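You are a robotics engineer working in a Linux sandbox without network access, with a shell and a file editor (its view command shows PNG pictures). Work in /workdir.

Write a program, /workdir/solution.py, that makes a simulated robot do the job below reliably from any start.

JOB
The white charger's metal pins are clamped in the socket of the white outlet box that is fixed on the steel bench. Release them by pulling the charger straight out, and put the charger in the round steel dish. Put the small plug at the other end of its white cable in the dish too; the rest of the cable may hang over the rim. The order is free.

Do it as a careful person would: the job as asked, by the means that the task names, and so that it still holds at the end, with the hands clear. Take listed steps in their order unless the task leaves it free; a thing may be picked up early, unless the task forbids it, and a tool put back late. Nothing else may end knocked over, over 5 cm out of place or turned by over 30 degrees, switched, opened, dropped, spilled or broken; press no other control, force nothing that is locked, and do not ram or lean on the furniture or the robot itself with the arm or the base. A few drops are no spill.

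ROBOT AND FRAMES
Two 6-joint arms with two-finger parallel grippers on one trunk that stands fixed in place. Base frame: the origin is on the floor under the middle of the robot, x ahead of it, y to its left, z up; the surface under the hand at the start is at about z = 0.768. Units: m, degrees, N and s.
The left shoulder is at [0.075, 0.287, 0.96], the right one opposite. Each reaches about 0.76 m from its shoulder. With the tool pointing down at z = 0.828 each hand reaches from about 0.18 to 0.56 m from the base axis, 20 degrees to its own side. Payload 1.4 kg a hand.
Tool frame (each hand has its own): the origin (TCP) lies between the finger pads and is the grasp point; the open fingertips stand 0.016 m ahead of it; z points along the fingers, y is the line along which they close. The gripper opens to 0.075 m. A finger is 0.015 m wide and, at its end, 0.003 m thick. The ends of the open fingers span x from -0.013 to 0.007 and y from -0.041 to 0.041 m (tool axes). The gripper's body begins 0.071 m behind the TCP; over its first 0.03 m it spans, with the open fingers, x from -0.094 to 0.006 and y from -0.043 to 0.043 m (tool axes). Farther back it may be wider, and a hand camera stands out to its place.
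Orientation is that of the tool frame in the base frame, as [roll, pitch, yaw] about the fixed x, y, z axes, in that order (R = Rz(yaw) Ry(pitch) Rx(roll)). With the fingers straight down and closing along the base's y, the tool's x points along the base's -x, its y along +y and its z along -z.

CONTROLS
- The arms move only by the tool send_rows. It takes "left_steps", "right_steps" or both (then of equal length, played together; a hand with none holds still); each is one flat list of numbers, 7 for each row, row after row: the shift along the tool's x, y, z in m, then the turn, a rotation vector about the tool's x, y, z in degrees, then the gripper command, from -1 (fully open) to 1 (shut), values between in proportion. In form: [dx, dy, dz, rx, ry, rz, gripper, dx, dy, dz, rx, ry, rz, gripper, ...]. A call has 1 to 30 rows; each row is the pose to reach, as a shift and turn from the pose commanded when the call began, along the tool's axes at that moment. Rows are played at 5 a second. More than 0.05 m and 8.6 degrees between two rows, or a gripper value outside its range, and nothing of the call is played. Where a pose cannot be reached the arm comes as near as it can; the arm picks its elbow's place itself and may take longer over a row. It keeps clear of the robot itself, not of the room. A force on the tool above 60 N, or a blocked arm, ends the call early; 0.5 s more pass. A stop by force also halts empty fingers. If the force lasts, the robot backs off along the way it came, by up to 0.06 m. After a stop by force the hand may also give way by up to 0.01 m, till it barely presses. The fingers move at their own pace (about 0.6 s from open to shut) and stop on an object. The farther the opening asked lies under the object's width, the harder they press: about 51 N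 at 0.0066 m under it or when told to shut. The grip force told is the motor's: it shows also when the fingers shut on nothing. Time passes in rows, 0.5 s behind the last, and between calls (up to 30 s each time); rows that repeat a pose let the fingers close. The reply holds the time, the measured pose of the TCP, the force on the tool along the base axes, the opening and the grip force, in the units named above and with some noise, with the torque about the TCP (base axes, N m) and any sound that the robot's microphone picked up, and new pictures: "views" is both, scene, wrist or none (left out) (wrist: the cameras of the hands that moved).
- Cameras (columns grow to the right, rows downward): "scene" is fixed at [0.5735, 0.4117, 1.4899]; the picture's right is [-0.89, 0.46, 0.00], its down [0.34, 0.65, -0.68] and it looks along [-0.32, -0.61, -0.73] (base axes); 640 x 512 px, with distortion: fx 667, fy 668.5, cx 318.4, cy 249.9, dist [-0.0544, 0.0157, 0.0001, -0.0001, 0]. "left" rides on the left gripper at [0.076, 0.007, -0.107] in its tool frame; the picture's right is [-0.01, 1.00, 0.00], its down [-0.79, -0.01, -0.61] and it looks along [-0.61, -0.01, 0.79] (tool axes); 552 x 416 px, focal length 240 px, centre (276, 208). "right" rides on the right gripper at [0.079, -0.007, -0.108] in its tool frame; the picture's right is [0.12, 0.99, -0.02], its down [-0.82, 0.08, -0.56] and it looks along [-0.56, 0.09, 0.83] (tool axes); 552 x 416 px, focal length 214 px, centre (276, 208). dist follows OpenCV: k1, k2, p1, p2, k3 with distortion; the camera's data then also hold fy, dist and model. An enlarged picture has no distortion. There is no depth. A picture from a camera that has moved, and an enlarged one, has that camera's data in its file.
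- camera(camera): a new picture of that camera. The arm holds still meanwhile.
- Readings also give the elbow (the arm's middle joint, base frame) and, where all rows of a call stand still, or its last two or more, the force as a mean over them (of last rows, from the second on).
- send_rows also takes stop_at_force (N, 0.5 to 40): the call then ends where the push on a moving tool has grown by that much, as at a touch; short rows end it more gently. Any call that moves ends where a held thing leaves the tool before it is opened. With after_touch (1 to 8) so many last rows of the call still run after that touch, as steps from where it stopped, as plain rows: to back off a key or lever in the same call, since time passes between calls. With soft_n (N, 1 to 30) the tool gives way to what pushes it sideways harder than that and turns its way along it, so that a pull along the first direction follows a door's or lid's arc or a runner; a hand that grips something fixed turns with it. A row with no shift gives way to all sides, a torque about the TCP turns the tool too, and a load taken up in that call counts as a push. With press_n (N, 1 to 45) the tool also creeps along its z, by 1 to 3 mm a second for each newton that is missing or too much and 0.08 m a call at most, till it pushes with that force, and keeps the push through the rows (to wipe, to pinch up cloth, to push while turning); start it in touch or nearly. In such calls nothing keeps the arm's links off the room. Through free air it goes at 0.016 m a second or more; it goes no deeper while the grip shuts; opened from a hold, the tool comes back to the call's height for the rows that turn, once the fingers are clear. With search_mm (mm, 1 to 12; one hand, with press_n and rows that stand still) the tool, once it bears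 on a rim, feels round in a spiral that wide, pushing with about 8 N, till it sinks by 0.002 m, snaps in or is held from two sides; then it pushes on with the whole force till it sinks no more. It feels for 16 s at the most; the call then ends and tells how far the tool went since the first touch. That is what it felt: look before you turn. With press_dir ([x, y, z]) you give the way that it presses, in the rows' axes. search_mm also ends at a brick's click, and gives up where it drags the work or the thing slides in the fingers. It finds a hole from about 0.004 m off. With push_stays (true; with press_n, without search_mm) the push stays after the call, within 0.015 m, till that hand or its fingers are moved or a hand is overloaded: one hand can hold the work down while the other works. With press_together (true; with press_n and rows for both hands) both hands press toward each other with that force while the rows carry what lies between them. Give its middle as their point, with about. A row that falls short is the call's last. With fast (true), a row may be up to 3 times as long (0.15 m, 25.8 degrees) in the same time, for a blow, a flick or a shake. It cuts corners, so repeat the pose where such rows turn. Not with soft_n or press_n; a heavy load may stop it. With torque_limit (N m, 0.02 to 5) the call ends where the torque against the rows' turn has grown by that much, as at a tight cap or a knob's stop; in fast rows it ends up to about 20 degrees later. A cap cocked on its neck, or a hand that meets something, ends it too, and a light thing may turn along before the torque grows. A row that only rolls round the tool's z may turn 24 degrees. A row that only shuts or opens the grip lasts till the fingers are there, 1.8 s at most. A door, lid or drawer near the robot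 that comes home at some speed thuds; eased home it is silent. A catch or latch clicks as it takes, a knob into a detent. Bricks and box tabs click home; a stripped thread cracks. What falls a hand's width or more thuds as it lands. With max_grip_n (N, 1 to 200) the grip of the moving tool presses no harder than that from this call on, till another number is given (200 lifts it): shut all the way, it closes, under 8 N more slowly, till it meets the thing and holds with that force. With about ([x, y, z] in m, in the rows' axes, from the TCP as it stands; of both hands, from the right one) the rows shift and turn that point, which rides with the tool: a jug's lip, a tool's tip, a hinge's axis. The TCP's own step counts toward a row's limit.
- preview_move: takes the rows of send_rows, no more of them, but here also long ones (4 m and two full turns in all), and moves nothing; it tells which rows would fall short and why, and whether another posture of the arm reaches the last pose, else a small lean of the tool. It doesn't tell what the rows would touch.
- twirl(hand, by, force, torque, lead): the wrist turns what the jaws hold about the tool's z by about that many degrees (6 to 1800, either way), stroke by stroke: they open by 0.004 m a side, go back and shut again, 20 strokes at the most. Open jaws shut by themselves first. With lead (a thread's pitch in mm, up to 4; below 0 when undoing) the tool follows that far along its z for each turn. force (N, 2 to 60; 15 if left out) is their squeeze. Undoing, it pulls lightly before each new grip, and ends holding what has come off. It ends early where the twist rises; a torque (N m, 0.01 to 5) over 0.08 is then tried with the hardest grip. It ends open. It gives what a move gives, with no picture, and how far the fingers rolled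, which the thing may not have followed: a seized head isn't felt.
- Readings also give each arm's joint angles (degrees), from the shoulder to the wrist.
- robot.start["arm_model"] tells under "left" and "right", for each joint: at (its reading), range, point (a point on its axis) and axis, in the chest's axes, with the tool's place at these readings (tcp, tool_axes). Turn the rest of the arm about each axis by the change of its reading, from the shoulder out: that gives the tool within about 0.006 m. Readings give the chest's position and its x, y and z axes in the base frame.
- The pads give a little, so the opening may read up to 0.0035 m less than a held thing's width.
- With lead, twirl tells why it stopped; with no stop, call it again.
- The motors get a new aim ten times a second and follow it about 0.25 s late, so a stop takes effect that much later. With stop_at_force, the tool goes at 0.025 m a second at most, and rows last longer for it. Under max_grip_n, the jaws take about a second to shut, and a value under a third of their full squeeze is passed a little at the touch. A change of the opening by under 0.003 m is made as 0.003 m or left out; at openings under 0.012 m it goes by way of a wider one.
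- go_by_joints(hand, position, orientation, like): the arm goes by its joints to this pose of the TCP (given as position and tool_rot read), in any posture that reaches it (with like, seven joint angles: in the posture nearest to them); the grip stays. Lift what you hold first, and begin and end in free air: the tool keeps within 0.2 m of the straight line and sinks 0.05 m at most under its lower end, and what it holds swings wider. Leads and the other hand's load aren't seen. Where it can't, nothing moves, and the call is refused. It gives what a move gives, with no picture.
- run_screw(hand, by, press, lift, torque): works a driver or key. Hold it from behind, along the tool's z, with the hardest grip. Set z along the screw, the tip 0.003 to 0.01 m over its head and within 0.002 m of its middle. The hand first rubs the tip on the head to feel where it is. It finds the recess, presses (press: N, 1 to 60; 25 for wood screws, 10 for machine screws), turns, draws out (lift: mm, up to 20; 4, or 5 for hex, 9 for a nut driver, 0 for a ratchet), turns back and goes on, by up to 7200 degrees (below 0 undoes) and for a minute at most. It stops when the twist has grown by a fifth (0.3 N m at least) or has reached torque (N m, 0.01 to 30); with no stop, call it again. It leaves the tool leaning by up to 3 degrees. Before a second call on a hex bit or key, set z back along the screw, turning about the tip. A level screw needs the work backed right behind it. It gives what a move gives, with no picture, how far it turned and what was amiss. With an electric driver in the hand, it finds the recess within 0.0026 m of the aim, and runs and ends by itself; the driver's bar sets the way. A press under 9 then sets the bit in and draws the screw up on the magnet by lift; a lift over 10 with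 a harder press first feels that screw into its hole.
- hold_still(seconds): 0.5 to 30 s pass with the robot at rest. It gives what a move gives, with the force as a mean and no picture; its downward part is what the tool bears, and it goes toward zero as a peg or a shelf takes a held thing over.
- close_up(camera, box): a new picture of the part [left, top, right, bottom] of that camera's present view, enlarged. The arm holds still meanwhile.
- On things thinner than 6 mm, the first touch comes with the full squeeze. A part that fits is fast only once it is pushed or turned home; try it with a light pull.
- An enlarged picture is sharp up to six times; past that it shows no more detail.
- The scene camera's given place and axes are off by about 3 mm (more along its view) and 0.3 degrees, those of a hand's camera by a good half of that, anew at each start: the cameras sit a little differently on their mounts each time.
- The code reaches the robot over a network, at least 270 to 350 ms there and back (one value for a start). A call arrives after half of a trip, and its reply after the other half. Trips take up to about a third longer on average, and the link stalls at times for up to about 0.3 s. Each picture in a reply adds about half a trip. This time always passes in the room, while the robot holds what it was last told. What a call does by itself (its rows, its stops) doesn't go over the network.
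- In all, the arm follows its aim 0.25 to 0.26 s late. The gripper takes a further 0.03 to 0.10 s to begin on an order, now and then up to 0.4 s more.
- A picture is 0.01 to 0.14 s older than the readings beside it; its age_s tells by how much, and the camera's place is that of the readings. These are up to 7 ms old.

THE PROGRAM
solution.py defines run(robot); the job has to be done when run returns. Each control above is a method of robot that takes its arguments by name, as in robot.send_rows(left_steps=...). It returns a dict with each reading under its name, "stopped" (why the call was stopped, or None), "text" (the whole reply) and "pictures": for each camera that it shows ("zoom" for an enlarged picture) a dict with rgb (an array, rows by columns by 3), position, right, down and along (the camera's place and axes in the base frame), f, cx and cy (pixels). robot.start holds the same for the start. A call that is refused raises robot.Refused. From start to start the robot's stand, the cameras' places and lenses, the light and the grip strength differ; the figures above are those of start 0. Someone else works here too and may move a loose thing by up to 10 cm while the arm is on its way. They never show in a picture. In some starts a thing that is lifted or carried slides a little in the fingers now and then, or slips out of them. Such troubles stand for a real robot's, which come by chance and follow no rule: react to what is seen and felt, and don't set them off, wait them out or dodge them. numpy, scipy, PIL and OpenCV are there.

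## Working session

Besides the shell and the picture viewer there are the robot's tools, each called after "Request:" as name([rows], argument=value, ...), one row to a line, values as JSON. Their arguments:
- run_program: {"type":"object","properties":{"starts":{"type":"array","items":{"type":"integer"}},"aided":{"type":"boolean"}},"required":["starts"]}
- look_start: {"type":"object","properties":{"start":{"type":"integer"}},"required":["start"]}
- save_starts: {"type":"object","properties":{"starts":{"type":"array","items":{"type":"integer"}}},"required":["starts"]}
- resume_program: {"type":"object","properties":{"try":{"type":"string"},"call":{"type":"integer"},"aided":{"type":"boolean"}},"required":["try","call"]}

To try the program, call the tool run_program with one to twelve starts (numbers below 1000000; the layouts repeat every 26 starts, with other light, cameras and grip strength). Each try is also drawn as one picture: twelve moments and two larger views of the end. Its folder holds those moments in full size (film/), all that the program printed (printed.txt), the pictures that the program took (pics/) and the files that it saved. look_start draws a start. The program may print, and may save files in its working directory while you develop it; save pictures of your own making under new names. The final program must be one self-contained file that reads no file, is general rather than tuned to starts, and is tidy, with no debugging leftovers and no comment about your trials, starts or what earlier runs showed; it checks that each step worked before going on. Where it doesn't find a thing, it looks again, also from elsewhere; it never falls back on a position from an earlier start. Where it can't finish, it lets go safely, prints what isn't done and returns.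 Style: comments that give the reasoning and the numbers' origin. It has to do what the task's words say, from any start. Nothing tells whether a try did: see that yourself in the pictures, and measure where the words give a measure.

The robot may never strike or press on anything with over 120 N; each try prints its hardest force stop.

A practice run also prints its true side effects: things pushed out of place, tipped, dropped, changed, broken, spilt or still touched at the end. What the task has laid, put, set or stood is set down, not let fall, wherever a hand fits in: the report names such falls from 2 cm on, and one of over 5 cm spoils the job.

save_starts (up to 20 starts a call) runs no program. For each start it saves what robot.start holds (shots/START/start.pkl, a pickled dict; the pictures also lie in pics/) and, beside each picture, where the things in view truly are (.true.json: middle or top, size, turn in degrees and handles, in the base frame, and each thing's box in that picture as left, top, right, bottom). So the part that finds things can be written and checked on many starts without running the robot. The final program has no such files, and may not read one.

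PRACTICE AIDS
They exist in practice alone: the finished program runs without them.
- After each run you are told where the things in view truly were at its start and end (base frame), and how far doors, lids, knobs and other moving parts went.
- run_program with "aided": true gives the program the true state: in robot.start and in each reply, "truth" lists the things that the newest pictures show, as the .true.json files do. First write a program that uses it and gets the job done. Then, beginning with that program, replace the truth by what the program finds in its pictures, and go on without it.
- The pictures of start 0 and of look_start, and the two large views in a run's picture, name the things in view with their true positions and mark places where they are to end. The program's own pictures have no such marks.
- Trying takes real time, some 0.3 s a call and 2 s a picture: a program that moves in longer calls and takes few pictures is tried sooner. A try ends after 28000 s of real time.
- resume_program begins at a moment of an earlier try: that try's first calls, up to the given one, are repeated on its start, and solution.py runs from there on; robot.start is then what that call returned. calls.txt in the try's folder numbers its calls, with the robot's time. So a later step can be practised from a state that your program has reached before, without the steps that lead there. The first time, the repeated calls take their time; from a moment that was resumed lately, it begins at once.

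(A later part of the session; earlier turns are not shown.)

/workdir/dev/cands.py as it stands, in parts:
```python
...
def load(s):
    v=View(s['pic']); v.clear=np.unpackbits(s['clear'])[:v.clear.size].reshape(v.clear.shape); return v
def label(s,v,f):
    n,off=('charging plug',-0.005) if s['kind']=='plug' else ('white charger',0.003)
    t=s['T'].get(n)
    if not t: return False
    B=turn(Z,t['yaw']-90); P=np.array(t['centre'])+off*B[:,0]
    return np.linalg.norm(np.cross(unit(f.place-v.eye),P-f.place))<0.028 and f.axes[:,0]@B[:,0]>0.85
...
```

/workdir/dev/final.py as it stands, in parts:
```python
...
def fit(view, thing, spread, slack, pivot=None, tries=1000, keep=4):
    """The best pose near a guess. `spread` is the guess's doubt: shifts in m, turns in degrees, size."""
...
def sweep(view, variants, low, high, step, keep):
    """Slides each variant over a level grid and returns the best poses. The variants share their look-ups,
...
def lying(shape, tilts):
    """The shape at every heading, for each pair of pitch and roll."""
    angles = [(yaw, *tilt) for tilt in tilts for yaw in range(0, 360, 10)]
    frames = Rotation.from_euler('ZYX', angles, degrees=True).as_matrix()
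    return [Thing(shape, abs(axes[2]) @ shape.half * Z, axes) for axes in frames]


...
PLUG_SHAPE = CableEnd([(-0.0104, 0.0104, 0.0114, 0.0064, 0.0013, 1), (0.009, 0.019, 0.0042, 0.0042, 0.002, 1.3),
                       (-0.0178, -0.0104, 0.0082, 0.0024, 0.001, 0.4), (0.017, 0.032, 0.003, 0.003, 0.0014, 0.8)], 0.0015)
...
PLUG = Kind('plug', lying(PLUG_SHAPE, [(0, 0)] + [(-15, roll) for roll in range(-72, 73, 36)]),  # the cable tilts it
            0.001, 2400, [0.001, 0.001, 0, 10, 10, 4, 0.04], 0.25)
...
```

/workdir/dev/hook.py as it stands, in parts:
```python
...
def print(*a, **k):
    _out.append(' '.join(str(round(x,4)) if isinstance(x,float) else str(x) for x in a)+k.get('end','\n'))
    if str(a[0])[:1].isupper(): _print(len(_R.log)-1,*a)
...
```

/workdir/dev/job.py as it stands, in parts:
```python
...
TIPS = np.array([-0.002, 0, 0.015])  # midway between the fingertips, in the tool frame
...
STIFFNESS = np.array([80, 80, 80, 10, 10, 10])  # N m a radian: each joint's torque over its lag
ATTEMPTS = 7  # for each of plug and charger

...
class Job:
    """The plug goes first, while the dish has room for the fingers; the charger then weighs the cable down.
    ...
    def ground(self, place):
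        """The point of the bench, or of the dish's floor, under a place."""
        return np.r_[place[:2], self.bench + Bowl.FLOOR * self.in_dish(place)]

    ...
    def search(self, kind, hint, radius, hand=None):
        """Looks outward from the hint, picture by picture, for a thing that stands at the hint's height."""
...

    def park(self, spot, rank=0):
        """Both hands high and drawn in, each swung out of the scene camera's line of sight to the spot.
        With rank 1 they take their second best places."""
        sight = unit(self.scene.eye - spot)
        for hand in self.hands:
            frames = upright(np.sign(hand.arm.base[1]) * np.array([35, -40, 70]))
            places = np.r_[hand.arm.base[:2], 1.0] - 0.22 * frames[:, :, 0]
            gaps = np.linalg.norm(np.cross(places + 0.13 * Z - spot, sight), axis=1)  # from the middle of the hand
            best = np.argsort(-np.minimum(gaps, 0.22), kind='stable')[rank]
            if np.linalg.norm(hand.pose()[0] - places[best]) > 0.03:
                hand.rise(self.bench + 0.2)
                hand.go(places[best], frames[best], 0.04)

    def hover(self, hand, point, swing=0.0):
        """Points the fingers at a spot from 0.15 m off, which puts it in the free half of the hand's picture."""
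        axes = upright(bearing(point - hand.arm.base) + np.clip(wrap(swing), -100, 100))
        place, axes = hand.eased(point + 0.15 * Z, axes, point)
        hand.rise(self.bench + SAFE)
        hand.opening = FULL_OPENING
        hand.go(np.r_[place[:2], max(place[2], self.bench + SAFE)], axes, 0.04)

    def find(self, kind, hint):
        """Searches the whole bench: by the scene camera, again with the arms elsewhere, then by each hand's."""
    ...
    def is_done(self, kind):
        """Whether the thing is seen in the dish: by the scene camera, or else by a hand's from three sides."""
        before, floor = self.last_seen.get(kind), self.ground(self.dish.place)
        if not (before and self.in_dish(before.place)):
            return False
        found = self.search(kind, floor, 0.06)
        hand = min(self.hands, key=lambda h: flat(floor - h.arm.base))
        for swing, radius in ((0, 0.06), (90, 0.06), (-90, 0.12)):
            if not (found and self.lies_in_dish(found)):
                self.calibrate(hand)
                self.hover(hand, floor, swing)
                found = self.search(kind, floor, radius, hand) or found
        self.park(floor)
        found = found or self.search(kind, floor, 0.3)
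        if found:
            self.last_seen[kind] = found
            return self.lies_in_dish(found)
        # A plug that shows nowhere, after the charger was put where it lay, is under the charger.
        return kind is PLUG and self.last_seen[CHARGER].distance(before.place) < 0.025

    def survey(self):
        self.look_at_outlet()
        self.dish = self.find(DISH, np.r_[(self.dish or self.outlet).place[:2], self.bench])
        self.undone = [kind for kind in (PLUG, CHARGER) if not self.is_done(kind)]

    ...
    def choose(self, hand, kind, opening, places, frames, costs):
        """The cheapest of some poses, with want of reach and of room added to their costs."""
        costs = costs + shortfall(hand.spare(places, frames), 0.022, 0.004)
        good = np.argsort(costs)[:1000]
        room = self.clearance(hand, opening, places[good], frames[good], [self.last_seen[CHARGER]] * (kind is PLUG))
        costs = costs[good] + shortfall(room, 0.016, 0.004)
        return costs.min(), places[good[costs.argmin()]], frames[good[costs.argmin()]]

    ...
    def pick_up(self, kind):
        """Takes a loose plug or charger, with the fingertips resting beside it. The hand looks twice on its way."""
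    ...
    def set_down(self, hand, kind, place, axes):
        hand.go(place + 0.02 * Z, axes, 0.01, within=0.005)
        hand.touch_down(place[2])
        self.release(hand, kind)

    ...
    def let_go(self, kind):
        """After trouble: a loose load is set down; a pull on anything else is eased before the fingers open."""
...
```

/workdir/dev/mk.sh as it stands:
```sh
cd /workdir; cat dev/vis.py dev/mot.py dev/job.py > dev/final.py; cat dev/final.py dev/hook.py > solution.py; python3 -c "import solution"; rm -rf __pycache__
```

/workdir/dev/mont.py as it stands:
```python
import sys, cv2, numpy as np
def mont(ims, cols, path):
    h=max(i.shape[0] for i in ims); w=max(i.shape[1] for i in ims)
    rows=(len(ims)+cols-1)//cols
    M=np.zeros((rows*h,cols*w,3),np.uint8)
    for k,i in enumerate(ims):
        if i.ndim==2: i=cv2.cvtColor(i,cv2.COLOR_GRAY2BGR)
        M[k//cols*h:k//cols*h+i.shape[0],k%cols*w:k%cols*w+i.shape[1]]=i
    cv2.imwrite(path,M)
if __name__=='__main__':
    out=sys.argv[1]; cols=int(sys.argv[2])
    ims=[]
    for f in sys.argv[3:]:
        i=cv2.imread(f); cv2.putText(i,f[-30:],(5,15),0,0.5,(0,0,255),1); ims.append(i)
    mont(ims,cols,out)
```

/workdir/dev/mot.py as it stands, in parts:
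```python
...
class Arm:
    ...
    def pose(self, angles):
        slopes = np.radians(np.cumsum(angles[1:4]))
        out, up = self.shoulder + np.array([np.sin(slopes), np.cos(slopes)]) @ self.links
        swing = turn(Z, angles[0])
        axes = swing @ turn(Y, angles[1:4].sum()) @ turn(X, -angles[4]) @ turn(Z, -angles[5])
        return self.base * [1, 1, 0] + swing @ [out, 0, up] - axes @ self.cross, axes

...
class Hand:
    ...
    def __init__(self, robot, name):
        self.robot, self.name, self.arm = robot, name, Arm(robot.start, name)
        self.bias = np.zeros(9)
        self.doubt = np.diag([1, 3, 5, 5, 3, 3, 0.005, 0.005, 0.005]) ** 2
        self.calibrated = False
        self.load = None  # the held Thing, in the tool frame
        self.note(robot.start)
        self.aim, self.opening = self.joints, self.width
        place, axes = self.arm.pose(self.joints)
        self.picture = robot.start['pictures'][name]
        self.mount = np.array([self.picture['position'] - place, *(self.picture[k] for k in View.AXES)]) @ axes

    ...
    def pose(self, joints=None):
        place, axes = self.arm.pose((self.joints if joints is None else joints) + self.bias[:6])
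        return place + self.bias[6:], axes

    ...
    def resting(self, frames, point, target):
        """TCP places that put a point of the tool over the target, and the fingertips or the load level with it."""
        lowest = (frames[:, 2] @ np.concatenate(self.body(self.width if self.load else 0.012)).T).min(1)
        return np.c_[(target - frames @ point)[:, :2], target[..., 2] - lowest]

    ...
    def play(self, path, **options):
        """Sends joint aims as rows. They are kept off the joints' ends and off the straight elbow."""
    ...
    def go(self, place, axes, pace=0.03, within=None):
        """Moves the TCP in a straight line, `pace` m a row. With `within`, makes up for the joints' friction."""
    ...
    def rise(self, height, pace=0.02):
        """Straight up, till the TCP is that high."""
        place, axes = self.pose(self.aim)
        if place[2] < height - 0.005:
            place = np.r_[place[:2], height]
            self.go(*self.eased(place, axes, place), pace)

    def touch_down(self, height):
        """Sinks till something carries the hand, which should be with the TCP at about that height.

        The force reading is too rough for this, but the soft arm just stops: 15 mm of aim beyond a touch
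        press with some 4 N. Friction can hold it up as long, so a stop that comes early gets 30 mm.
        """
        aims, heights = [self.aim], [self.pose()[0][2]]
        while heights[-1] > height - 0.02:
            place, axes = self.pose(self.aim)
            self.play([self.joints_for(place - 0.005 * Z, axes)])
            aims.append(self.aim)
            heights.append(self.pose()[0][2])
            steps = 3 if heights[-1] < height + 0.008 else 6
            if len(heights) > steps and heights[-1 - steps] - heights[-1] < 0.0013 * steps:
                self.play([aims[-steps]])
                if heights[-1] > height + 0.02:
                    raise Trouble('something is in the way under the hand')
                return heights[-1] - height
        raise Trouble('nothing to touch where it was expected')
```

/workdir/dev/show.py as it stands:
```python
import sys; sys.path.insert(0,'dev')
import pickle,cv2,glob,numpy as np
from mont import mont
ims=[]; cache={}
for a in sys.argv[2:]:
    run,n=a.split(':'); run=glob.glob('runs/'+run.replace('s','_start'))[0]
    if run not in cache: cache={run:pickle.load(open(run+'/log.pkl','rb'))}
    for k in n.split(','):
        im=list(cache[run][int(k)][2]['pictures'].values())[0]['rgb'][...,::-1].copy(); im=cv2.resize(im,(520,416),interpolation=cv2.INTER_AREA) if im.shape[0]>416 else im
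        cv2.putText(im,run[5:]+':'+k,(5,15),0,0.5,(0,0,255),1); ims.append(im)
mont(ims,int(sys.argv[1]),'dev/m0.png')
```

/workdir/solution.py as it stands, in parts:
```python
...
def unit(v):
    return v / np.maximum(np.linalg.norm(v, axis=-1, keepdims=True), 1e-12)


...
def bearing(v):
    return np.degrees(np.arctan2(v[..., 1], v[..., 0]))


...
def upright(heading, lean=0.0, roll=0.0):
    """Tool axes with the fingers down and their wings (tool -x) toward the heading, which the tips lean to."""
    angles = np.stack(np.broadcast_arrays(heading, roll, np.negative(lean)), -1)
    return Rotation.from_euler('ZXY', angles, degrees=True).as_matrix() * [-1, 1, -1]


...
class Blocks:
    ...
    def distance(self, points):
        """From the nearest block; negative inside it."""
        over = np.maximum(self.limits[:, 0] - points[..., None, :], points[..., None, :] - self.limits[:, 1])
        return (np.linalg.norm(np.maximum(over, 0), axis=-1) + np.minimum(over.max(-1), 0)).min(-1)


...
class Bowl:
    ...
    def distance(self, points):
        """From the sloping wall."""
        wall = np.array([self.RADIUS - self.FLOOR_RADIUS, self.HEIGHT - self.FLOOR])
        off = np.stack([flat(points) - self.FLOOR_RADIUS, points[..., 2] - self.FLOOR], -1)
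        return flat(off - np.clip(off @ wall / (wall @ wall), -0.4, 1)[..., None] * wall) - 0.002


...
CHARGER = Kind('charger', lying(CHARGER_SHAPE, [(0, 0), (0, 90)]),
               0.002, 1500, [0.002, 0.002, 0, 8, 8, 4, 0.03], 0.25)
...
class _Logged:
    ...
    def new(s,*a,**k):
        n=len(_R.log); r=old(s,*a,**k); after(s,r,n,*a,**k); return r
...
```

```bash
cd /workdir && python3 - <<'E'
import pickle,numpy as np
np.set_printoptions(precision=3,suppress=True,linewidth=200)
L=pickle.load(open('runs/021_start114/log.pkl','rb'))
for i in range(190,198):
    n,k,r=L[i]
    if n!='send_rows': print(i,n); continue
    h='left' if 'left_steps' in k else 'right'
    print(i,h,len(k[h+'_steps'])//7,r[h+'_position'],r[h+'_joint angles']); 
    if i in(193,194,195): print('   ',r['text'][:420].replace('\n',' | '))
E
```

```text
190 close_up
191 close_up
192 left 8 [0.2282, 0.159, 1.0018] [39.1, -0.8, 0.0, 100.6, 81.3, 89.2, 1.2]
193 right 22 [0.3271, -0.0181, 0.9515] [49.8, 10.4, 0.0, 101.4, 42.2, 104.7, 28.2]
    time: 595.4 | left_position: [0.2283, 0.159, 1.0018] | left_tool_rot: [-179.2, -1.1, 142.1] | left_contact_force: [2.4, -1.1, 0.2] | left_moment: [0.01, 0.01, -0.06] | left_grip_width: 0.075 | left_grip_force: 0.0 | left_joint angles: [39.0, -0.8, 0.0, 100.7, 81.2, 89.2, 1.2] | left_elbow: [0.0731, 0.29, 1.2239] | right_position: [0.3271, -0.0181, 0.9515] | right_tool_rot: [179.5, 29.6, -162.0] | right_contact_force: [-2.4, -2.9, -0.4] | ri
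194 right 3 [0.3271, -0.0181, 0.9515] [49.8, 10.4, 0.0, 101.4, 42.2, 104.7, 28.2]
    time: 596.5 | left_position: [0.2283, 0.159, 1.0018] | left_tool_rot: [-179.2, -1.1, 142.1] | left_contact_force: [1.9, -1.2, 0.8] | left_moment: [-0.04, 0.04, -0.04] | left_grip_width: 0.075 | left_grip_force: 0.1 | left_joint angles: [39.0, -0.8, 0.0, 100.7, 81.2, 89.2, 1.2] | left_elbow: [0.0731, 0.29, 1.2239] | right_position: [0.3271, -0.0181, 0.9515] | right_tool_rot: [179.5, 29.6, -162.0] | right_contact_force: [-1.4, -3.5, -1.0] | r
195 right 3 [0.3271, -0.0181, 0.9515] [49.8, 10.4, 0.0, 101.4, 42.2, 104.7, 28.2]
    time: 597.6 | left_position: [0.2283, 0.159, 1.0018] | left_tool_rot: [-179.2, -1.1, 142.1] | left_contact_force: [2.4, -0.7, 0.6] | left_moment: [-0.02, 0.0, -0.05] | left_grip_width: 0.075 | left_grip_force: 0.0 | left_joint angles: [39.0, -0.8, 0.0, 100.7, 81.2, 89.2, 1.2] | left_elbow: [0.0731, 0.29, 1.2239] | right_position: [0.3271, -0.0181, 0.9515] | right_tool_rot: [179.5, 29.6, -162.0] | right_contact_force: [-1.3, -2.5, -0.4] | ri
196 right 3 [0.3271, -0.0181, 0.9515] [49.8, 10.4, 0.0, 101.4, 42.2, 104.7, 28.2]
197 right 3 [0.3271, -0.0181, 0.9515] [49.8, 10.4, 0.0, 101.4, 42.2, 104.7, 28.2]
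```

```bash
cd /workdir && python3 - <<'E'
import pickle,numpy as np
np.set_printoptions(precision=4,suppress=True,linewidth=200)
L=pickle.load(open('runs/021_start114/log.pkl','rb'))
for i in (193,194):
    print([l for l in L[i][2]['text'].split('\n') if not l.startswith(('left_','right_','chest','time'))])
print(np.reshape(L[194][1]['right_steps'],(-1,7)))
L=pickle.load(open('runs/021_start110/log.pkl','rb'))
for a,b in ((38,50),(62,73),(187,201)):
  for i in range(a,b):
    n,k,r=L[i]
    if n!='send_rows': print(i,n); continue
    print(i,len(k['left_steps'])//7,r['left_position'],r['left_tool_rot'],r['left_contact_force'],r['left_grip_width'],r['left_grip_force'])
  print()
E
python3 dev/show.py 3 021s110:37,61,186 021s114:56,58,61
```

```text
['right hand out of reach, approached as far as the arm can: row 12 (row 12: the arm would meet the other arm; short by 0.034 m and 5.0 degrees)', "right joints allow a turn about the tool's z of: [90.0, 0.0]"]
['right hand out of reach, approached as far as the arm can: row 1 (row 1: the arm would meet the other arm; short by 0.013 m and 0.0 degrees)', "right joints allow a turn about the tool's z of: [90.0, 0.0]"]
[[-0.0066  0.0001 -0.0116 -0.      0.     -0.     -1.    ]
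 [-0.0066  0.0001 -0.0116 -0.      0.     -0.     -1.    ]
 [-0.0066  0.0001 -0.0116 -0.      0.     -0.     -1.    ]]
38 5 [0.6259, 0.434, 0.8138] [-167.9, 26.2, -92.8] [-1.3, -0.6, 1.2] 0.0334 0.1
39 2 [0.623, 0.4343, 0.803] [-168.8, 25.6, -93.1] [6.4, 1.1, 2.0] 0.0334 0.0
40 1 [0.6227, 0.4339, 0.7986] [-168.9, 25.6, -93.2] [-12.2, -1.8, 1.3] 0.0334 0.1
41 1 [0.624, 0.4346, 0.7955] [-168.6, 25.7, -93.0] [4.3, -0.4, 1.7] 0.0334 0.0
42 1 [0.6238, 0.4346, 0.7947] [-168.6, 25.7, -93.0] [4.3, -0.1, 4.3] 0.0334 0.5
43 1 [0.6237, 0.4346, 0.7944] [-168.6, 25.7, -93.1] [6.0, -0.4, 5.5] 0.0334 0.0
44 1 [0.6237, 0.4346, 0.7942] [-168.6, 25.7, -93.1] [6.1, -0.6, 8.3] 0.0334 0.5
45 1 [0.6238, 0.4343, 0.7939] [-168.6, 25.7, -93.2] [7.5, -0.1, 9.4] 0.0334 0.4
46 1 [0.6238, 0.4343, 0.7936] [-168.6, 25.8, -93.3] [6.6, -0.9, 10.9] 0.0337 0.7
47 1 [0.6239, 0.4343, 0.7948] [-168.6, 25.7, -93.3] [-4.1, -2.2, 2.8] 0.0334 0.1
48 4 [0.6263, 0.435, 0.8023] [-167.9, 26.0, -93.1] [-1.5, -1.3, 2.9] 0.0 39.8
49 1 [0.6247, 0.4349, 0.7997] [-168.5, 25.9, -93.4] [10.3, 1.5, -0.4] 0.0 39.3

62 5 [0.6467, 0.4251, 0.8061] [164.9, 42.4, 112.0] [-5.1, -1.9, 1.8] 0.0332 0.1
63 2 [0.6472, 0.4217, 0.7992] [165.9, 42.1, 113.0] [-7.2, -2.0, 1.1] 0.0332 0.0
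64 1 [0.649, 0.4232, 0.7965] [165.3, 42.2, 112.7] [-9.9, -3.9, 0.5] 0.0332 0.1
65 1 [0.6508, 0.4227, 0.7951] [164.6, 42.2, 112.2] [-1.2, -0.2, 1.8] 0.0332 0.1
66 1 [0.6512, 0.4228, 0.7924] [164.6, 42.3, 112.2] [2.8, 3.1, 1.8] 0.0332 0.1
67 1 [0.6511, 0.4227, 0.7919] [164.7, 42.3, 112.2] [1.3, 1.2, 4.7] 0.0332 0.2
68 1 [0.6508, 0.4229, 0.7917] [164.7, 42.4, 112.3] [0.2, 1.8, 6.0] 0.0334 0.5
69 1 [0.6508, 0.4229, 0.7914] [164.8, 42.7, 112.5] [-0.6, 1.6, 6.1] 0.0334 1.1
70 1 [0.651, 0.4229, 0.7926] [164.9, 42.6, 112.6] [-4.2, -2.5, 0.2] 0.0332 0.2
71 4 [0.6505, 0.4221, 0.7915] [165.1, 42.4, 112.7] [3.1, 1.4, -0.2] 0.0 40.8
72 1 [0.6499, 0.4226, 0.7924] [165.2, 42.4, 112.9] [0.9, 1.2, 0.6] 0.0 41.2

187 5 [0.6192, 0.3676, 0.8141] [-174.4, -13.1, -63.0] [-3.4, -1.7, 0.0] 0.0334 0.0
188 2 [0.6188, 0.369, 0.8105] [-174.2, -13.2, -63.0] [0.2, -0.4, 1.4] 0.0334 0.2
189 1 [0.6189, 0.3688, 0.8069] [-174.1, -13.2, -63.0] [0.7, -1.2, 2.6] 0.0334 0.1
190 1 [0.6191, 0.3689, 0.8016] [-174.1, -13.2, -63.0] [-0.3, 0.2, 1.3] 0.0334 0.1
191 1 [0.6193, 0.3689, 0.7976] [-174.1, -13.2, -63.0] [-0.7, -0.3, 1.1] 0.0334 0.1
192 1 [0.6186, 0.3689, 0.7925] [-174.2, -13.2, -63.0] [6.8, 1.5, 2.4] 0.0334 0.0
193 1 [0.6185, 0.369, 0.792] [-174.3, -13.3, -63.0] [-2.9, -0.6, 4.0] 0.0334 0.5
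194 1 [0.6183, 0.3688, 0.7919] [-174.3, -13.4, -63.0] [-4.0, 0.0, 5.2] 0.0334 0.8
195 1 [0.6183, 0.3684, 0.7916] [-174.4, -13.8, -63.0] [-3.6, -0.8, 6.1] 0.0337 0.8
196 1 [0.6184, 0.3685, 0.7922] [-174.4, -13.8, -63.1] [-4.0, -1.5, 4.1] 0.0334 0.5
197 4 [0.6152, 0.3665, 0.7908] [-175.3, -13.6, -63.0] [-7.6, -2.0, 3.5] 0.011 57.8
198 1 [0.6151, 0.3661, 0.7906] [-175.5, -13.6, -63.0] [-9.5, -3.1, 2.8] 0.0108 57.2
199 8 [0.6116, 0.3665, 0.8347] [-174.9, -13.7, -63.0] [-10.0, -3.3, -0.2] 0.0 38.7
200 1 [0.6116, 0.3658, 0.8348] [-174.9, -13.6, -63.1] [-3.9, -0.9, -0.1] 0.0 39.0
```

View /workdir/dev/m0.png

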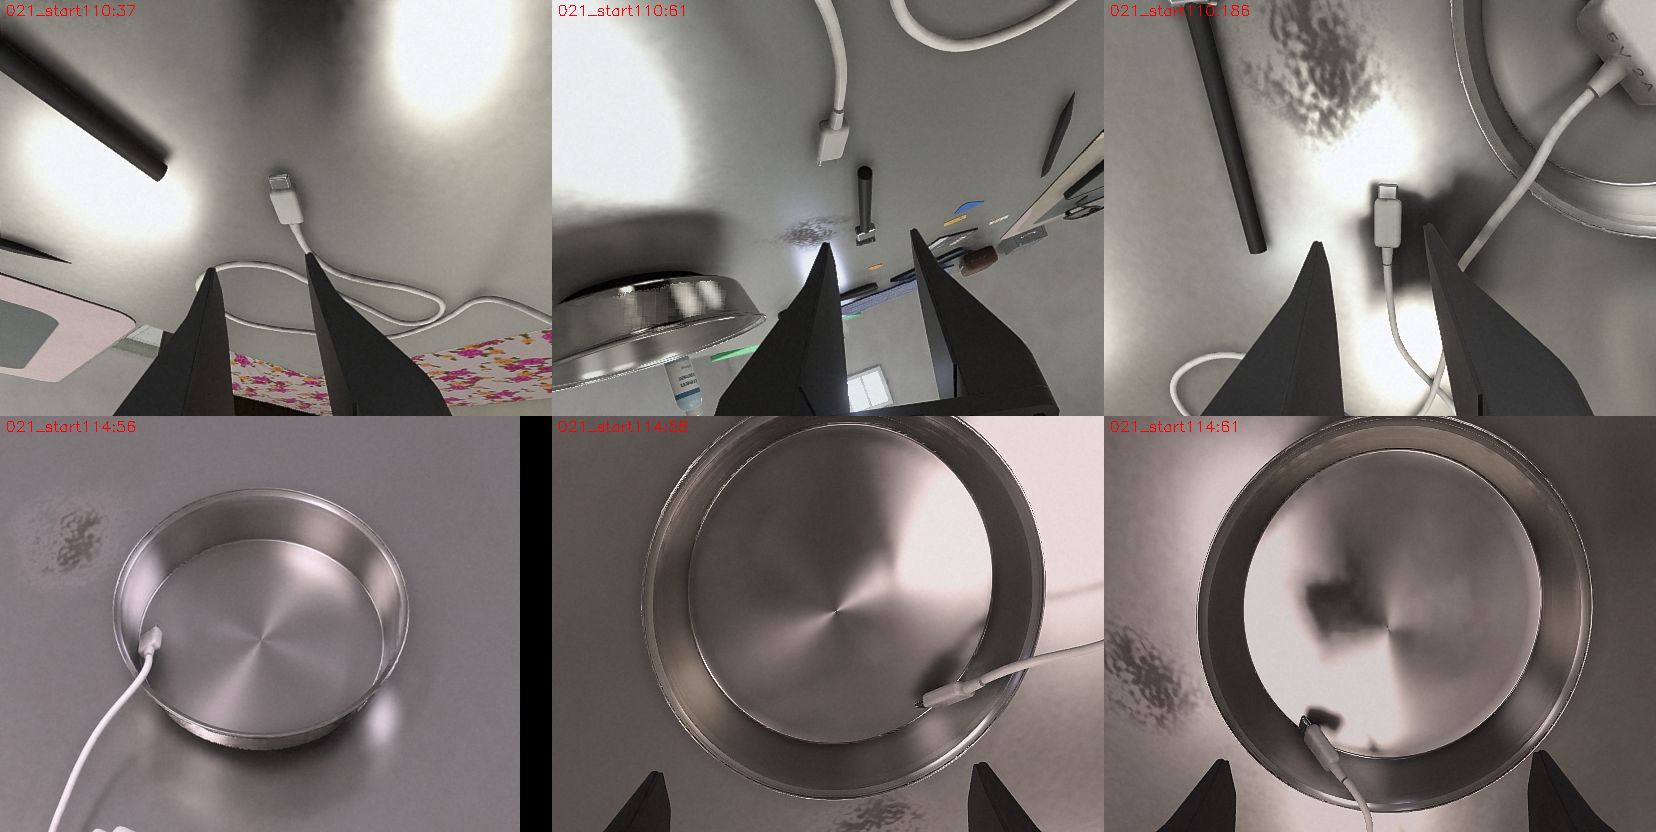

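```bash
cd /workdir && cat dev/mkset.py dev/ev.py; ls dev/set | wc -l
```

```text
import pickle,glob,os,sys,numpy as np
os.makedirs('dev/set',exist_ok=True)
for d in sorted(glob.glob('runs/*/looks.pkl')):
    run=d.split('/')[1]; out=f'dev/set/{run}.pkl'
    if os.path.exists(out): continue
    L=pickle.load(open(f'runs/{run}/log.pkl','rb')); S=[]; seen=[]
    for n,kind,eye,axes,clear,low,high,T in pickle.load(open(d,'rb')):
        if not T: continue
        p=dict(L[n][2]['pictures']['zoom']); p.update(position=eye,right=axes[0],down=axes[1],along=axes[2])
        key=np.r_[eye,(low+high)/2/3,T.get('charging plug',{'centre':[0,0,0]})['centre'],T.get('white charger',{'centre':[0,0,0]})['centre'],len(kind)+(kind=='dish')]
        if any(np.abs(key-k).max()<0.012 for k in seen): continue
        seen.append(key)
        S.append(dict(run=run,n=n,kind=kind,pic=p,clear=clear,low=low,high=high,cam=L[n][1]['camera'],T={k:T[k] for k in ('charging plug','white charger','steel parts dish') if k in T}))
    pickle.dump(S,open(out,'wb')); print(run,len(S))
import sys; sys.path.insert(0,'dev')
from feat import *
from multiprocessing import Pool
S=pickle.load(open('dev/small.pkl','rb'))
def one(i):
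    s=S[i]; v=load(s); t=time.time()
    c=sweep(v,PLUG.variants,s['low'],s['high'],PLUG.step,10); t1=time.time()
    F=[fit(v,x,PLUG.spread,0.7*PLUG.step,tries=1000,keep=4) for x in c]
    return [(f.place,f.axes,f.size,f.score) for f in F],t1-t,time.time()-t1
def report(R):
    pos=[];neg=[]
    for s,(c,*_) in zip(S,R):
        v=load(s); F=[Thing(PLUG_SHAPE,*x) for x in c]; rank=[i for i,f in enumerate(F) if label(s,v,f)]
        F.sort(key=lambda f:-f.score); tag=f"{s['run'][9:]}:{s['n']}"
        P=[f for f in F if label(s,v,f)]; N=[f for f in F if not label(s,v,f) and not (P and np.linalg.norm(f.place-P[0].place)<0.02 and P[0].score>f.score)]
        if P: pos.append((P[0].score,crop(s,v,P[0],f'{P[0].score:.2f} {tag} #{rank[0]}')))
        elif present(s,v): print('missed',tag,s['cam'],end='; ')
        if N: neg.append((N[0].score,crop(s,v,N[0],f'{N[0].score:.2f} {tag}')))
    pos.sort(key=lambda x:x[0]); neg.sort(key=lambda x:-x[0])
    print('\n',np.array([p[0] for p in pos])); print(np.array([p[0] for p in neg[:30]])); print(np.mean([r[1:] for r in R],0))
    mont([p[1] for p in pos[:20]+neg[:10]],10,'dev/m0.png')
if __name__=='__main__':
    with Pool(2) as p: R=p.map(one,range(len(S)),1)
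    pickle.dump(R,open('dev/ev.pkl','wb')); report(R)
11
```

```bash
cd /workdir && cat dev/feat.py | head -30; cat > dev/indish.py <<'E'
import pickle,glob,os,sys,numpy as np
S=[]
for d in sorted(glob.glob('runs/*/looks.pkl')):
    run=d.split('/')[1]
    if run<'017' or run[:3]=='019': continue
    L=pickle.load(open(f'runs/{run}/log.pkl','rb')); seen=[]
    for n,kind,eye,axes,clear,low,high,T in pickle.load(open(d,'rb')):
        if kind!='plug' or 'charging plug' not in T: continue
        c=np.array(T['charging plug']['centre']); dd=np.array(T['steel parts dish']['centre'])
        if np.hypot(*(c-dd)[:2])>0.07 or (c<low+0.005)[:2].any() or (c>high-0.005)[:2].any(): continue
        p=dict(L[n][2]['pictures']['zoom']); p.update(position=eye,right=axes[0],down=axes[1],along=axes[2])
        key=np.r_[eye,c,T['white charger']['centre']]
        if any(np.abs(key-k).max()<0.012 for k in seen): continue
        seen.append(key)
        S.append(dict(run=run,n=n,kind=kind,pic=p,clear=clear,low=low,high=high,cam=L[n][1]['camera'],T={k:T[k] for k in ('charging plug','white charger','steel parts dish') if k in T}))
pickle.dump(S,open('dev/indish.pkl','wb')); print(len(S), sorted(s['T']['charging plug']['tilt'] for s in S))
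E
python3 dev/indish.py
```

```text
import sys,time,glob,os,pickle; sys.path.insert(0,'dev')
from cands import *
from mont import mont
np.set_printoptions(precision=2,suppress=True,linewidth=200)
def crop(s,v,b,txt):
    u=v.project(b.to_base([0.007,0,0])); m=3000/v.scale(b.place); M=np.array([[m,0,90-m*u[0]],[0,m,90-m*u[1]]]); im=cv2.warpAffine(s['pic']['rgb'][...,::-1].copy(),M,(180,180))
    p,t,w=b.edges(v)
    for q in v.project(p): im[tuple(np.clip((M@np.r_[q,1]).round().astype(int)[::-1],0,179))]=(0,0,255)
    cv2.putText(im,txt,(2,12),0,0.4,(255,0,0),1); return im
if __name__=='__main__':
    pos=[];neg=[]
    for path in sorted(glob.glob('dev/cand/*.pkl')):
        for s,c in pickle.load(open(path,'rb')):
            v=load(s); F=[Thing(PLUG_SHAPE,*x) for x in c]
            for f in F: f.score=f.match(v)
            F.sort(key=lambda f:-f.score); tag=f"{s['run'][9:]}:{s['n']}"
            P=[f for f in F if label(s,v,f)]; N=[f for f in F if not label(s,v,f) and not (P and np.linalg.norm(f.place-P[0].place)<0.02)]
            if P: pos.append((P[0].score,crop(s,v,P[0],f'{P[0].score:.2f} {tag}')))
            elif present(s,v): print('missed',tag,s['cam'],end='; ')
            if N: neg.append((N[0].score,crop(s,v,N[0],f'{N[0].score:.2f} {tag}')))
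    pos.sort(key=lambda x:x[0]); neg.sort(key=lambda x:-x[0])
    print('\n',np.array([p[0] for p in pos])); print(np.array([p[0] for p in neg[:40]]))
    mont([p[1] for p in pos[:20]+neg[:30]],10,'dev/m0.png')
69 [53, 53, 53, 53, 54, 54, 54, 54, 54, 54, 54, 54, 55, 55, 61, 61, 62, 62, 63, 63, 64, 64, 64, 71, 72, 72, 72, 73, 76, 77, 78, 80, 80, 80, 81, 81, 81, 81, 81, 81, 81, 81, 82, 82, 83, 83, 83, 84, 84, 85, 85, 85, 85, 86, 86, 86, 86, 90, 90, 90, 90, 90, 96, 96, 100, 100, 100, 100, 100]
```

```bash
cd /workdir && cat > dev/ev2.py <<'E'
import sys; sys.path.insert(0,'dev')
from feat import *
from multiprocessing import Pool
S=pickle.load(open('dev/indish.pkl','rb')); S.sort(key=lambda s:s['T']['charging plug']['tilt'])
V={'now':PLUG.variants,'steep':lying(PLUG_SHAPE,[(0,0)]+[(p,r) for p in (-10,-35) for r in range(-72,73,36)]),'mix':lying(PLUG_SHAPE,[(p,r) for p in (0,-30) for r in (-45,0,45,90)])}
def one(i):
    s=S[i]; v=load(s); out=[]
    for k,var in V.items():
        F=[fit(v,x,PLUG.spread,0.7*PLUG.step) for x in sweep(v,var,s['low'],s['high'],PLUG.step,10)]
        P=[f for f in F if label(s,v,f)]; N=[f for f in F if not label(s,v,f)]
        out.append((max([f.score for f in P],default=0),max([f.score for f in N],default=0)))
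    return out
if __name__=='__main__':
    with Pool(2) as p: R=np.array(p.map(one,range(len(S)),1))
    for s,r in zip(S,R):
        if r[:,0].min()<0.3 or r[:,1].max()>0.25: print(s['run'],s['n'],s['cam'],s['T']['charging plug']['tilt'],r[:,0],r[:,1])
    print((R[:,:,0]>0.25).sum(0),(R[:,:,1]>0.25).sum(0))
E
time OMP_NUM_THREADS=1 python3 dev/ev2.py; grep -n "def label" -A8 dev/cands.py
```

```text
020_start114 174 scene 53 [0.02 0.   0.  ] [0.14 0.34 0.33]
020_start114 176 left 53 [0. 0. 0.] [0.13 0.13 0.17]
020_start114 179 left 53 [0.23 0.   0.  ] [0.05 0.38 0.38]
020_start114 183 left 53 [0.   0.18 0.  ] [0.35 0.2  0.38]
020_start114 110 scene 54 [0. 0. 0.] [0.18 0.28 0.2 ]
020_start114 112 left 54 [0. 0. 0.] [0.06 0.38 0.39]
020_start114 115 left 54 [0.33 0.07 0.38] [0.06 0.39 0.07]
021_start114 56 scene 54 [0. 0. 0.] [0.09 0.12 0.08]
021_start114 58 left 54 [0.   0.02 0.1 ] [0.17 0.25 0.22]
021_start114 61 left 54 [0. 0. 0.] [0.12 0.21 0.21]
021_start114 65 left 54 [0.05 0.06 0.  ] [0.13 0.15 0.05]
021_start114 168 left 54 [0.03 0.   0.03] [0.14 0.11 0.2 ]
021_start110 242 scene 55 [0.22 0.   0.  ] [0.11 0.36 0.36]
020_start110 146 scene 61 [0.12 0.38 0.37] [0.14 0.08 0.14]
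020_start110 148 left 61 [0.35 0.26 0.35] [0.12 0.06 0.11]
020_start110 187 scene 62 [0.19 0.   0.35] [0.1  0.14 0.12]
020_start110 108 scene 63 [0.   0.   0.38] [0.1  0.16 0.16]
020_start107 41 scene 64 [0.28 0.   0.27] [0.22 0.3  0.25]
020_start107 73 scene 64 [0.16 0.16 0.16] [0.11 0.14 0.14]
020_start107 75 right 64 [0.34 0.   0.07] [0.12 0.37 0.36]
018_start75 43 scene 71 [0.29 0.26 0.18] [0.19 0.16 0.12]
018_start75 87 scene 72 [0.35 0.16 0.16] [0.21 0.17 0.12]
021_start104 137 scene 72 [0.29 0.29 0.29] [0.1  0.09 0.12]
021_start104 245 scene 76 [0.43 0.39 0.26] [0.17 0.22 0.16]
021_start121 176 scene 78 [0.3  0.   0.22] [0.11 0.13 0.15]
018_start59 44 scene 80 [0.26 0.35 0.24] [0.07 0.22 0.2 ]
018_start69 83 scene 80 [0.28 0.33 0.39] [0.11 0.11 0.22]
018_start59 86 scene 81 [0.06 0.06 0.03] [0.19 0.1  0.19]
018_start76 45 scene 81 [0.46 0.44 0.37] [0.05 0.35 0.32]
020_start104 92 scene 81 [0.39 0.45 0.39] [0.12 0.31 0.3 ]
020_start118 84 scene 81 [0.59 0.56 0.55] [0.17 0.41 0.11]
021_start121 145 scene 81 [0.31 0.32 0.  ] [0.12 0.14 0.14]
021_start121 288 scene 81 [0.13 0.   0.13] [0.16 0.16 0.17]
018_start64 91 scene 82 [0.28 0.28 0.25] [0.1  0.16 0.25]
020_start104 133 scene 82 [0.43 0.43 0.41] [0.13 0.3  0.05]
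020_start118 119 scene 83 [0.58 0.58 0.55] [0.23 0.43 0.09]
020_start104 175 scene 84 [0.4  0.41 0.25] [0.17 0.26 0.13]
018_start61 85 scene 86 [0.56 0.55 0.56] [0.12 0.3  0.11]
018_start64 46 scene 86 [0.08 0.31 0.23] [0.08 0.11 0.13]
018_start64 48 right 86 [0.44 0.44 0.44] [0.07 0.36 0.12]
018_start60 89 scene 96 [0. 0. 0.] [0.13 0.21 0.16]
018_start60 91 right 96 [0.34 0.28 0.27] [0.09 0.07 0.08]
020_start122 192 scene 100 [0.1  0.09 0.08] [0.16 0.22 0.1 ]
020_start122 194 left 100 [0.17 0.18 0.  ] [0.11 0.24 0.27]
020_start122 197 left 100 [0.11 0.   0.  ] [0.15 0.12 0.09]
020_start122 201 left 100 [0. 0. 0.] [0.12 0.11 0.12]
021_start122 193 scene 100 [0.26 0.25 0.29] [0.09 0.27 0.27]
[45 41 41] [ 1 17 11]
5:def label(s,v,f):
6-    n,off=('charging plug',-0.005) if s['kind']=='plug' else ('white charger',0.003)
7-    t=s['T'].get(n)
8-    if not t: return False
9-    B=turn(Z,t['yaw']-90); P=np.array(t['centre'])+off*B[:,0]
10-    return np.linalg.norm(np.cross(unit(f.place-v.eye),P-f.place))<0.028 and f.axes[:,0]@B[:,0]>0.85
11-def present(s,v):
12-    t=s['T'].get('charging plug' if s['kind']=='plug' else 'white charger')
13-    return bool(t) and (np.array(t['centre'])[:2]>s['low'][:2]+0.003).all() and (np.array(t['centre'])[:2]<s['high'][:2]-0.003).all()
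real	5m43.008s
user	11m5.365s
sys	0m8.219s
```

```bash
cd /workdir && cat > dev/ed.py <<'E'
import re
class F:
    def __init__(s,p): s.p=p; s.s=open(p).read()
    def __enter__(s): return s
    def __exit__(s,e,*a):
        if e is None: open(s.p,'w').write(s.s)
    def rep(s,a,b):
        assert s.s.count(a)==1,(s.s.count(a),a)
        s.s=s.s.replace(a,b)
    def repdef(s,name,new):
        m=re.search(r'    def '+name+r'\(.*?(?=\n    def |\n    # ----|\n\ndef |\n\nclass |\Z)',s.s,re.S); assert m,name
        s.s=s.s[:m.start()]+new.lstrip('\n')+s.s[m.end():]
E
PYTHONPATH=dev python3 -B - <<'E'
from ed import F
with F('dev/job.py') as f:
    f.repdef('park','''
    def park(self, spot, rank=0):
        """Swings each arm out of the scene camera's line of sight to the spot; with rank 1, to its second best place."""
        sight = unit(self.scene.eye - spot)
        for hand in self.hands:
            middles = np.array([hand.stowed(swing)[0] + 0.13 * Z for swing in SWINGS])
            gaps = np.minimum(np.linalg.norm(np.cross(middles - spot, sight), axis=1), 0.22)
            hand.stow(SWINGS[np.argsort(-gaps, kind='stable')[rank]])
''')
    f.rep("""        axes = upright(bearing(point - hand.arm.base) + np.clip""","""        for other in self.hands:
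            if other is not hand and other.joints[0] * other.side < 0:  # parked inward, it would be in the way
                other.stow(SWINGS[0])
        axes = upright(bearing(point - hand.arm.base) + np.clip""")
    f.rep("ATTEMPTS = 7","SWINGS = 35, -40, 70  # where an arm may be parked, in degrees outward, best first\nATTEMPTS = 7")
    f.rep("for swing, radius in ((0, 0.06), (90, 0.06), (-90, 0.12)):","for swing in (0, 90, -90):")
    f.rep("self.search(kind, floor, radius, hand)","self.search(kind, floor, 0.09, hand)")
    f.rep("""        # A plug that shows nowhere, after the charger was put where it lay, is under the charger.
        return kind is PLUG and self.last_seen[CHARGER].distance(before.place) < 0.025
""","""        if kind is PLUG:  # on the open bench it would show; in the dish, the charger or the cable may cover it
            print('The plug cannot be made out in the dish, but it was let go there and shows nowhere else.')
        return kind is PLUG
""")
with F('dev/mot.py') as f:
    f.rep("        self.bias = np.zeros(9)\n","        self.side = np.sign(self.arm.base[1])\n        self.bias = np.zeros(9)\n")
    f.rep("    def touch_down(",'''    def stowed(self, swing):
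        """A pose close to the shoulder, as high as the hands start, and swung outward by so many degrees."""
        axes = upright(self.side * swing)
        return np.r_[self.arm.base[:2], 1.0] - 0.22 * axes[:, 0], axes

    def stow(self, swing):
        place, axes = self.stowed(swing)
        if np.linalg.norm(self.pose()[0] - place) > 0.03:
            self.rise(place[2] - 0.03)
            self.go(place, axes, 0.04)

    def touch_down(''')
    f.rep("""                self.play([aims[-steps]])
""","""                touch = np.argmax(np.array(heights) < heights[-1] + 0.0012)
                self.play(aims[:touch + (2 if self.load else 3)][-1:])
""")
E
cat > dev/exp4.py <<'E'

def _run(robot):
    job=Job(robot); job.survey()
    rng=np.random.default_rng(int(robot.start['pictures']['scene']['rgb'].sum()))
    combos=[(0,12),(0,-12),(30,0),(-30,0),(40,0),(-40,0),(30,12),(-30,-12),(30,-12),(-30,12),(0,16),(0,-16)]
    res=[]
    for askew,roll in combos:
        lean=rng.choice([-10,10,25,40])
        def plan(hand,kind):
            thing=job.last_seen[kind]; frames=upright(bearing(thing.axes[:,0])+np.array([0,180])+askew,lean,roll)
            return job.choose(hand,kind,0.033,hand.resting(frames,TIPS-thing.shape.half[2]*Z,job.ground(thing.place)),frames,np.zeros(2))
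        job.plan_grasp=plan
        try:
            job.last_seen[PLUG]=job.find(PLUG,job.ground(np.array(robot.T['charging plug']['centre'])))
            if min(plan(h,PLUG)[0] for h in job.hands)>20: res.append(f'{askew}/{roll}/{lean}:skip'); continue
            hand=job.pick_up(PLUG); p,a=hand.pose(); w=hand.width
            hand.rise(p[2]+0.05,0.012); job.set_down(hand,PLUG,p,a); res.append(f'{askew}/{roll}/{lean}:{w*1000:.1f}')
        except Trouble as t:
            res.append(f'{askew}/{roll}/{lean}:FAIL {str(t)[:26]}'); job.let_go(PLUG)
    print('RES',*res)
E
sh dev/mk.sh; cat dev/exp4.py >> solution.py
```

```text
(no output)
```

Request:
run_program(starts=[11,14,22,2], aided=true)

```text
start 11: the program ran to its end; ended at 732 s after 385 calls; force stops 0; side effects: none; picture: runs/022_start11/film.png
truly, at the start (base frame, m): white charger middle [0.317, -0.057, 0.819], turned 131.0 degrees; steel parts dish middle [0.433, -0.228, 0.786], turned 131.0 degrees; charging plug middle [0.405, -0.057, 0.77], turned 163.0 degrees; white charging lead middle [0.448, 0.026, 0.773]; small dust brush middle [0.642, -0.175, 0.771], turned -64.0 degrees; broken orange pick middle [0.712, -0.277, 0.767], turned -91.0 degrees
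truly, at the end (base frame, m): white charger middle [0.317, -0.057, 0.818], turned 131.0 degrees; steel parts dish middle [0.433, -0.228, 0.786], turned 131.0 degrees; charging plug middle [0.421, -0.066, 0.77], turned 174.0 degrees; white charging lead middle [0.448, 0.025, 0.772]; small dust brush middle [0.642, -0.175, 0.771], turned -64.0 degrees; black pry stick middle [0.722, -0.133, 0.77], turned 150.0 degrees
384 RES 0/12/25:10.1 0/-12/-10:10.6 30/0/25:10.3 -30/0/-10:10.4 40/0/-10:10.6 -40/0/10:10.3 30/12/25:FAIL the fingers shut to 0.0000 -30/-12/25:10.4 30/-12/10:10.6 -30/12/10:10.3 0/16/10:10.6 0/-16/10:10.6
cpu 116
385 END charger r 207 dz 32 tilt 90; ng plug r 162 dz -16 tilt 89;

start 14: the program ran to its end; ended at 1004 s after 451 calls; force stops 0; side effects: none; picture: runs/022_start14/film.png
truly, at the start (base frame, m): white charger middle [0.41, -0.114, 0.827], turned -140.0 degrees; steel parts dish middle [0.581, 0.001, 0.796], turned -140.0 degrees; charging plug middle [0.441, 0.075, 0.779], turned -3.0 degrees; white charging lead middle [0.317, 0.007, 0.781]; black pry stick middle [0.41, 0.26, 0.778], turned -153.0 degrees; small dust brush middle [0.499, 0.13, 0.779], turned 86.0 degrees; blue opening pick middle [0.495, 0.247, 0.776], turned -122.0 degrees; green phone middle [0.427, 0.435, 0.782], turned 128.0 degrees; white sim card middle [0.547, 0.367, 0.776], turned -74.0 degrees; yellow sim card middle [0.577, 0.372, 0.776], turned -155.0 degrees; new phone battery middle [0.612, 0.352, 0.778], turned -104.0 degrees
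truly, at the end (base frame, m): white charger middle [0.41, -0.114, 0.827], turned -140.0 degrees; steel parts dish middle [0.581, 0.001, 0.796], turned -140.0 degrees; charging plug middle [0.415, 0.093, 0.779], turned 22.0 degrees; small dust brush middle [0.499, 0.13, 0.779], turned 86.0 degrees; white charging lead middle [0.324, 0.01, 0.781]; black pry stick middle [0.41, 0.26, 0.778], turned -153.0 degrees; blue opening pick middle [0.495, 0.247, 0.776], turned -122.0 degrees; white sim card middle [0.547, 0.367, 0.776], turned -74.0 degrees; yellow sim card middle [0.577, 0.372, 0.776], turned -155.0 degrees; new phone battery middle [0.612, 0.352, 0.778], turned -104.0 degrees; green phone middle [0.427, 0.435, 0.782], turned 128.0 degrees
truly, parts that move: black glasses left arm turns from 0 (shut) to 84 (open) degrees: -0 at the start, -0 to -0 on the way, -0 at the end; black glasses right arm turns from 0 (shut) to 84 (open) degrees: -0 at the start, -0 to -0 on the way, -0 at the end
450 RES 0/12/-10:11.2 0/-12/-10:11.2 30/0/40:10.5 -30/0/40:10.5 40/0/-10:10.9 -40/0/10:FAIL the fingers shut to 0.0213 30/12/10:10.9 -30/-12/-10:FAIL the fingers shut to 0.0000 30/-12/-10:10.9 -30/12/40:10.9 0/16/40:10.9 0/-16/10:11.2
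cpu 342
451 END charger r 206 dz 31 tilt 90; ng plug r 190 dz -17 tilt 89;

start 22: the program ran to its end; ended at 581 s after 290 calls; force stops 0; side effects: none; picture: runs/022_start22/film.png
truly, at the start (base frame, m): white charger middle [0.417, -0.132, 0.813], turned -141.0 degrees; steel parts dish middle [0.591, -0.022, 0.781], turned -141.0 degrees; charging plug middle [0.429, -0.052, 0.765], turned 4.0 degrees; white charging lead middle [0.367, -0.025, 0.767]; black pry stick middle [0.457, 0.199, 0.764], turned -124.0 degrees; small dust brush middle [0.496, 0.134, 0.765], turned 61.0 degrees; yellow sim card middle [0.584, 0.287, 0.762], turned 175.0 degrees; blue opening pick middle [0.612, 0.233, 0.762], turned -131.0 degrees; green phone middle [0.447, 0.416, 0.768], turned 127.0 degrees; white sim card middle [0.584, 0.352, 0.762], turned -151.0 degrees
truly, at the end (base frame, m): white charger middle [0.416, -0.132, 0.813], turned -140.0 degrees; steel parts dish middle [0.591, -0.022, 0.781], turned -141.0 degrees; charging plug middle [0.413, -0.072, 0.765], turned -34.0 degrees; white charging lead middle [0.354, -0.013, 0.767]; small dust brush middle [0.496, 0.134, 0.765], turned 61.0 degrees; black pry stick middle [0.457, 0.199, 0.764], turned -124.0 degrees; blue opening pick middle [0.612, 0.233, 0.762], turned -131.0 degrees; yellow sim card middle [0.584, 0.287, 0.762], turned 175.0 degrees
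truly, parts that move: screwdriver swivel cap turns from 0 (shut) to 360 (open) degrees: 0 at the start, 0 to 0 on the way, 0 at the end
289 RES 0/12/-10:skip 0/-12/10:skip 30/0/25:10.6 -30/0/40:10.3 40/0/-10:10.6 -40/0/25:10.3 30/12/25:skip -30/-12/10:11.0 30/-12/40:FAIL the fingers shut to 0.0000 -30/12/10:FAIL the fingers shut to 0.0000 0/16/25:11.0 0/-16/10:11.4
cpu 132
290 END charger r 207 dz 32 tilt 90; ng plug r 185 dz -16 tilt 90;

start 2: the program ran to its end; ended at 422 s after 210 calls; force stops 0; side effects: none; picture: runs/022_start2/film.png
truly, at the start (base frame, m): white charger middle [0.33, -0.008, 0.811], turned 137.0 degrees; steel parts dish middle [0.462, -0.167, 0.778], turned 137.0 degrees; charging plug middle [0.502, -0.005, 0.762], turned -87.0 degrees; white charging lead middle [0.438, 0.063, 0.765]
truly, at the end (base frame, m): white charger middle [0.33, -0.008, 0.811], turned 137.0 degrees; steel parts dish middle [0.462, -0.167, 0.778], turned 137.0 degrees; charging plug middle [0.533, 0.02, 0.762], turned -72.0 degrees
truly, parts that move: spray button slides from 0 (shut) to 5 (open) mm: -0 at the start, -0 to -0 on the way, -0 at the end
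209 RES 0/12/40:skip 0/-12/40:skip 30/0/-10:10.6 -30/0/25:10.6 40/0/25:10.6 -40/0/10:skip 30/12/-10:FAIL the fingers shut to 0.0000 -30/-12/25:10.6 30/-12/25:FAIL the fingers shut to 0.0000 -30/12/-10:skip 0/16/25:FAIL the fingers shut to 0.0000 0/-16/-10:skip
cpu 101
210 END charger r 207 dz 33 tilt 90; ng plug r 200 dz -16 tilt 89;
```

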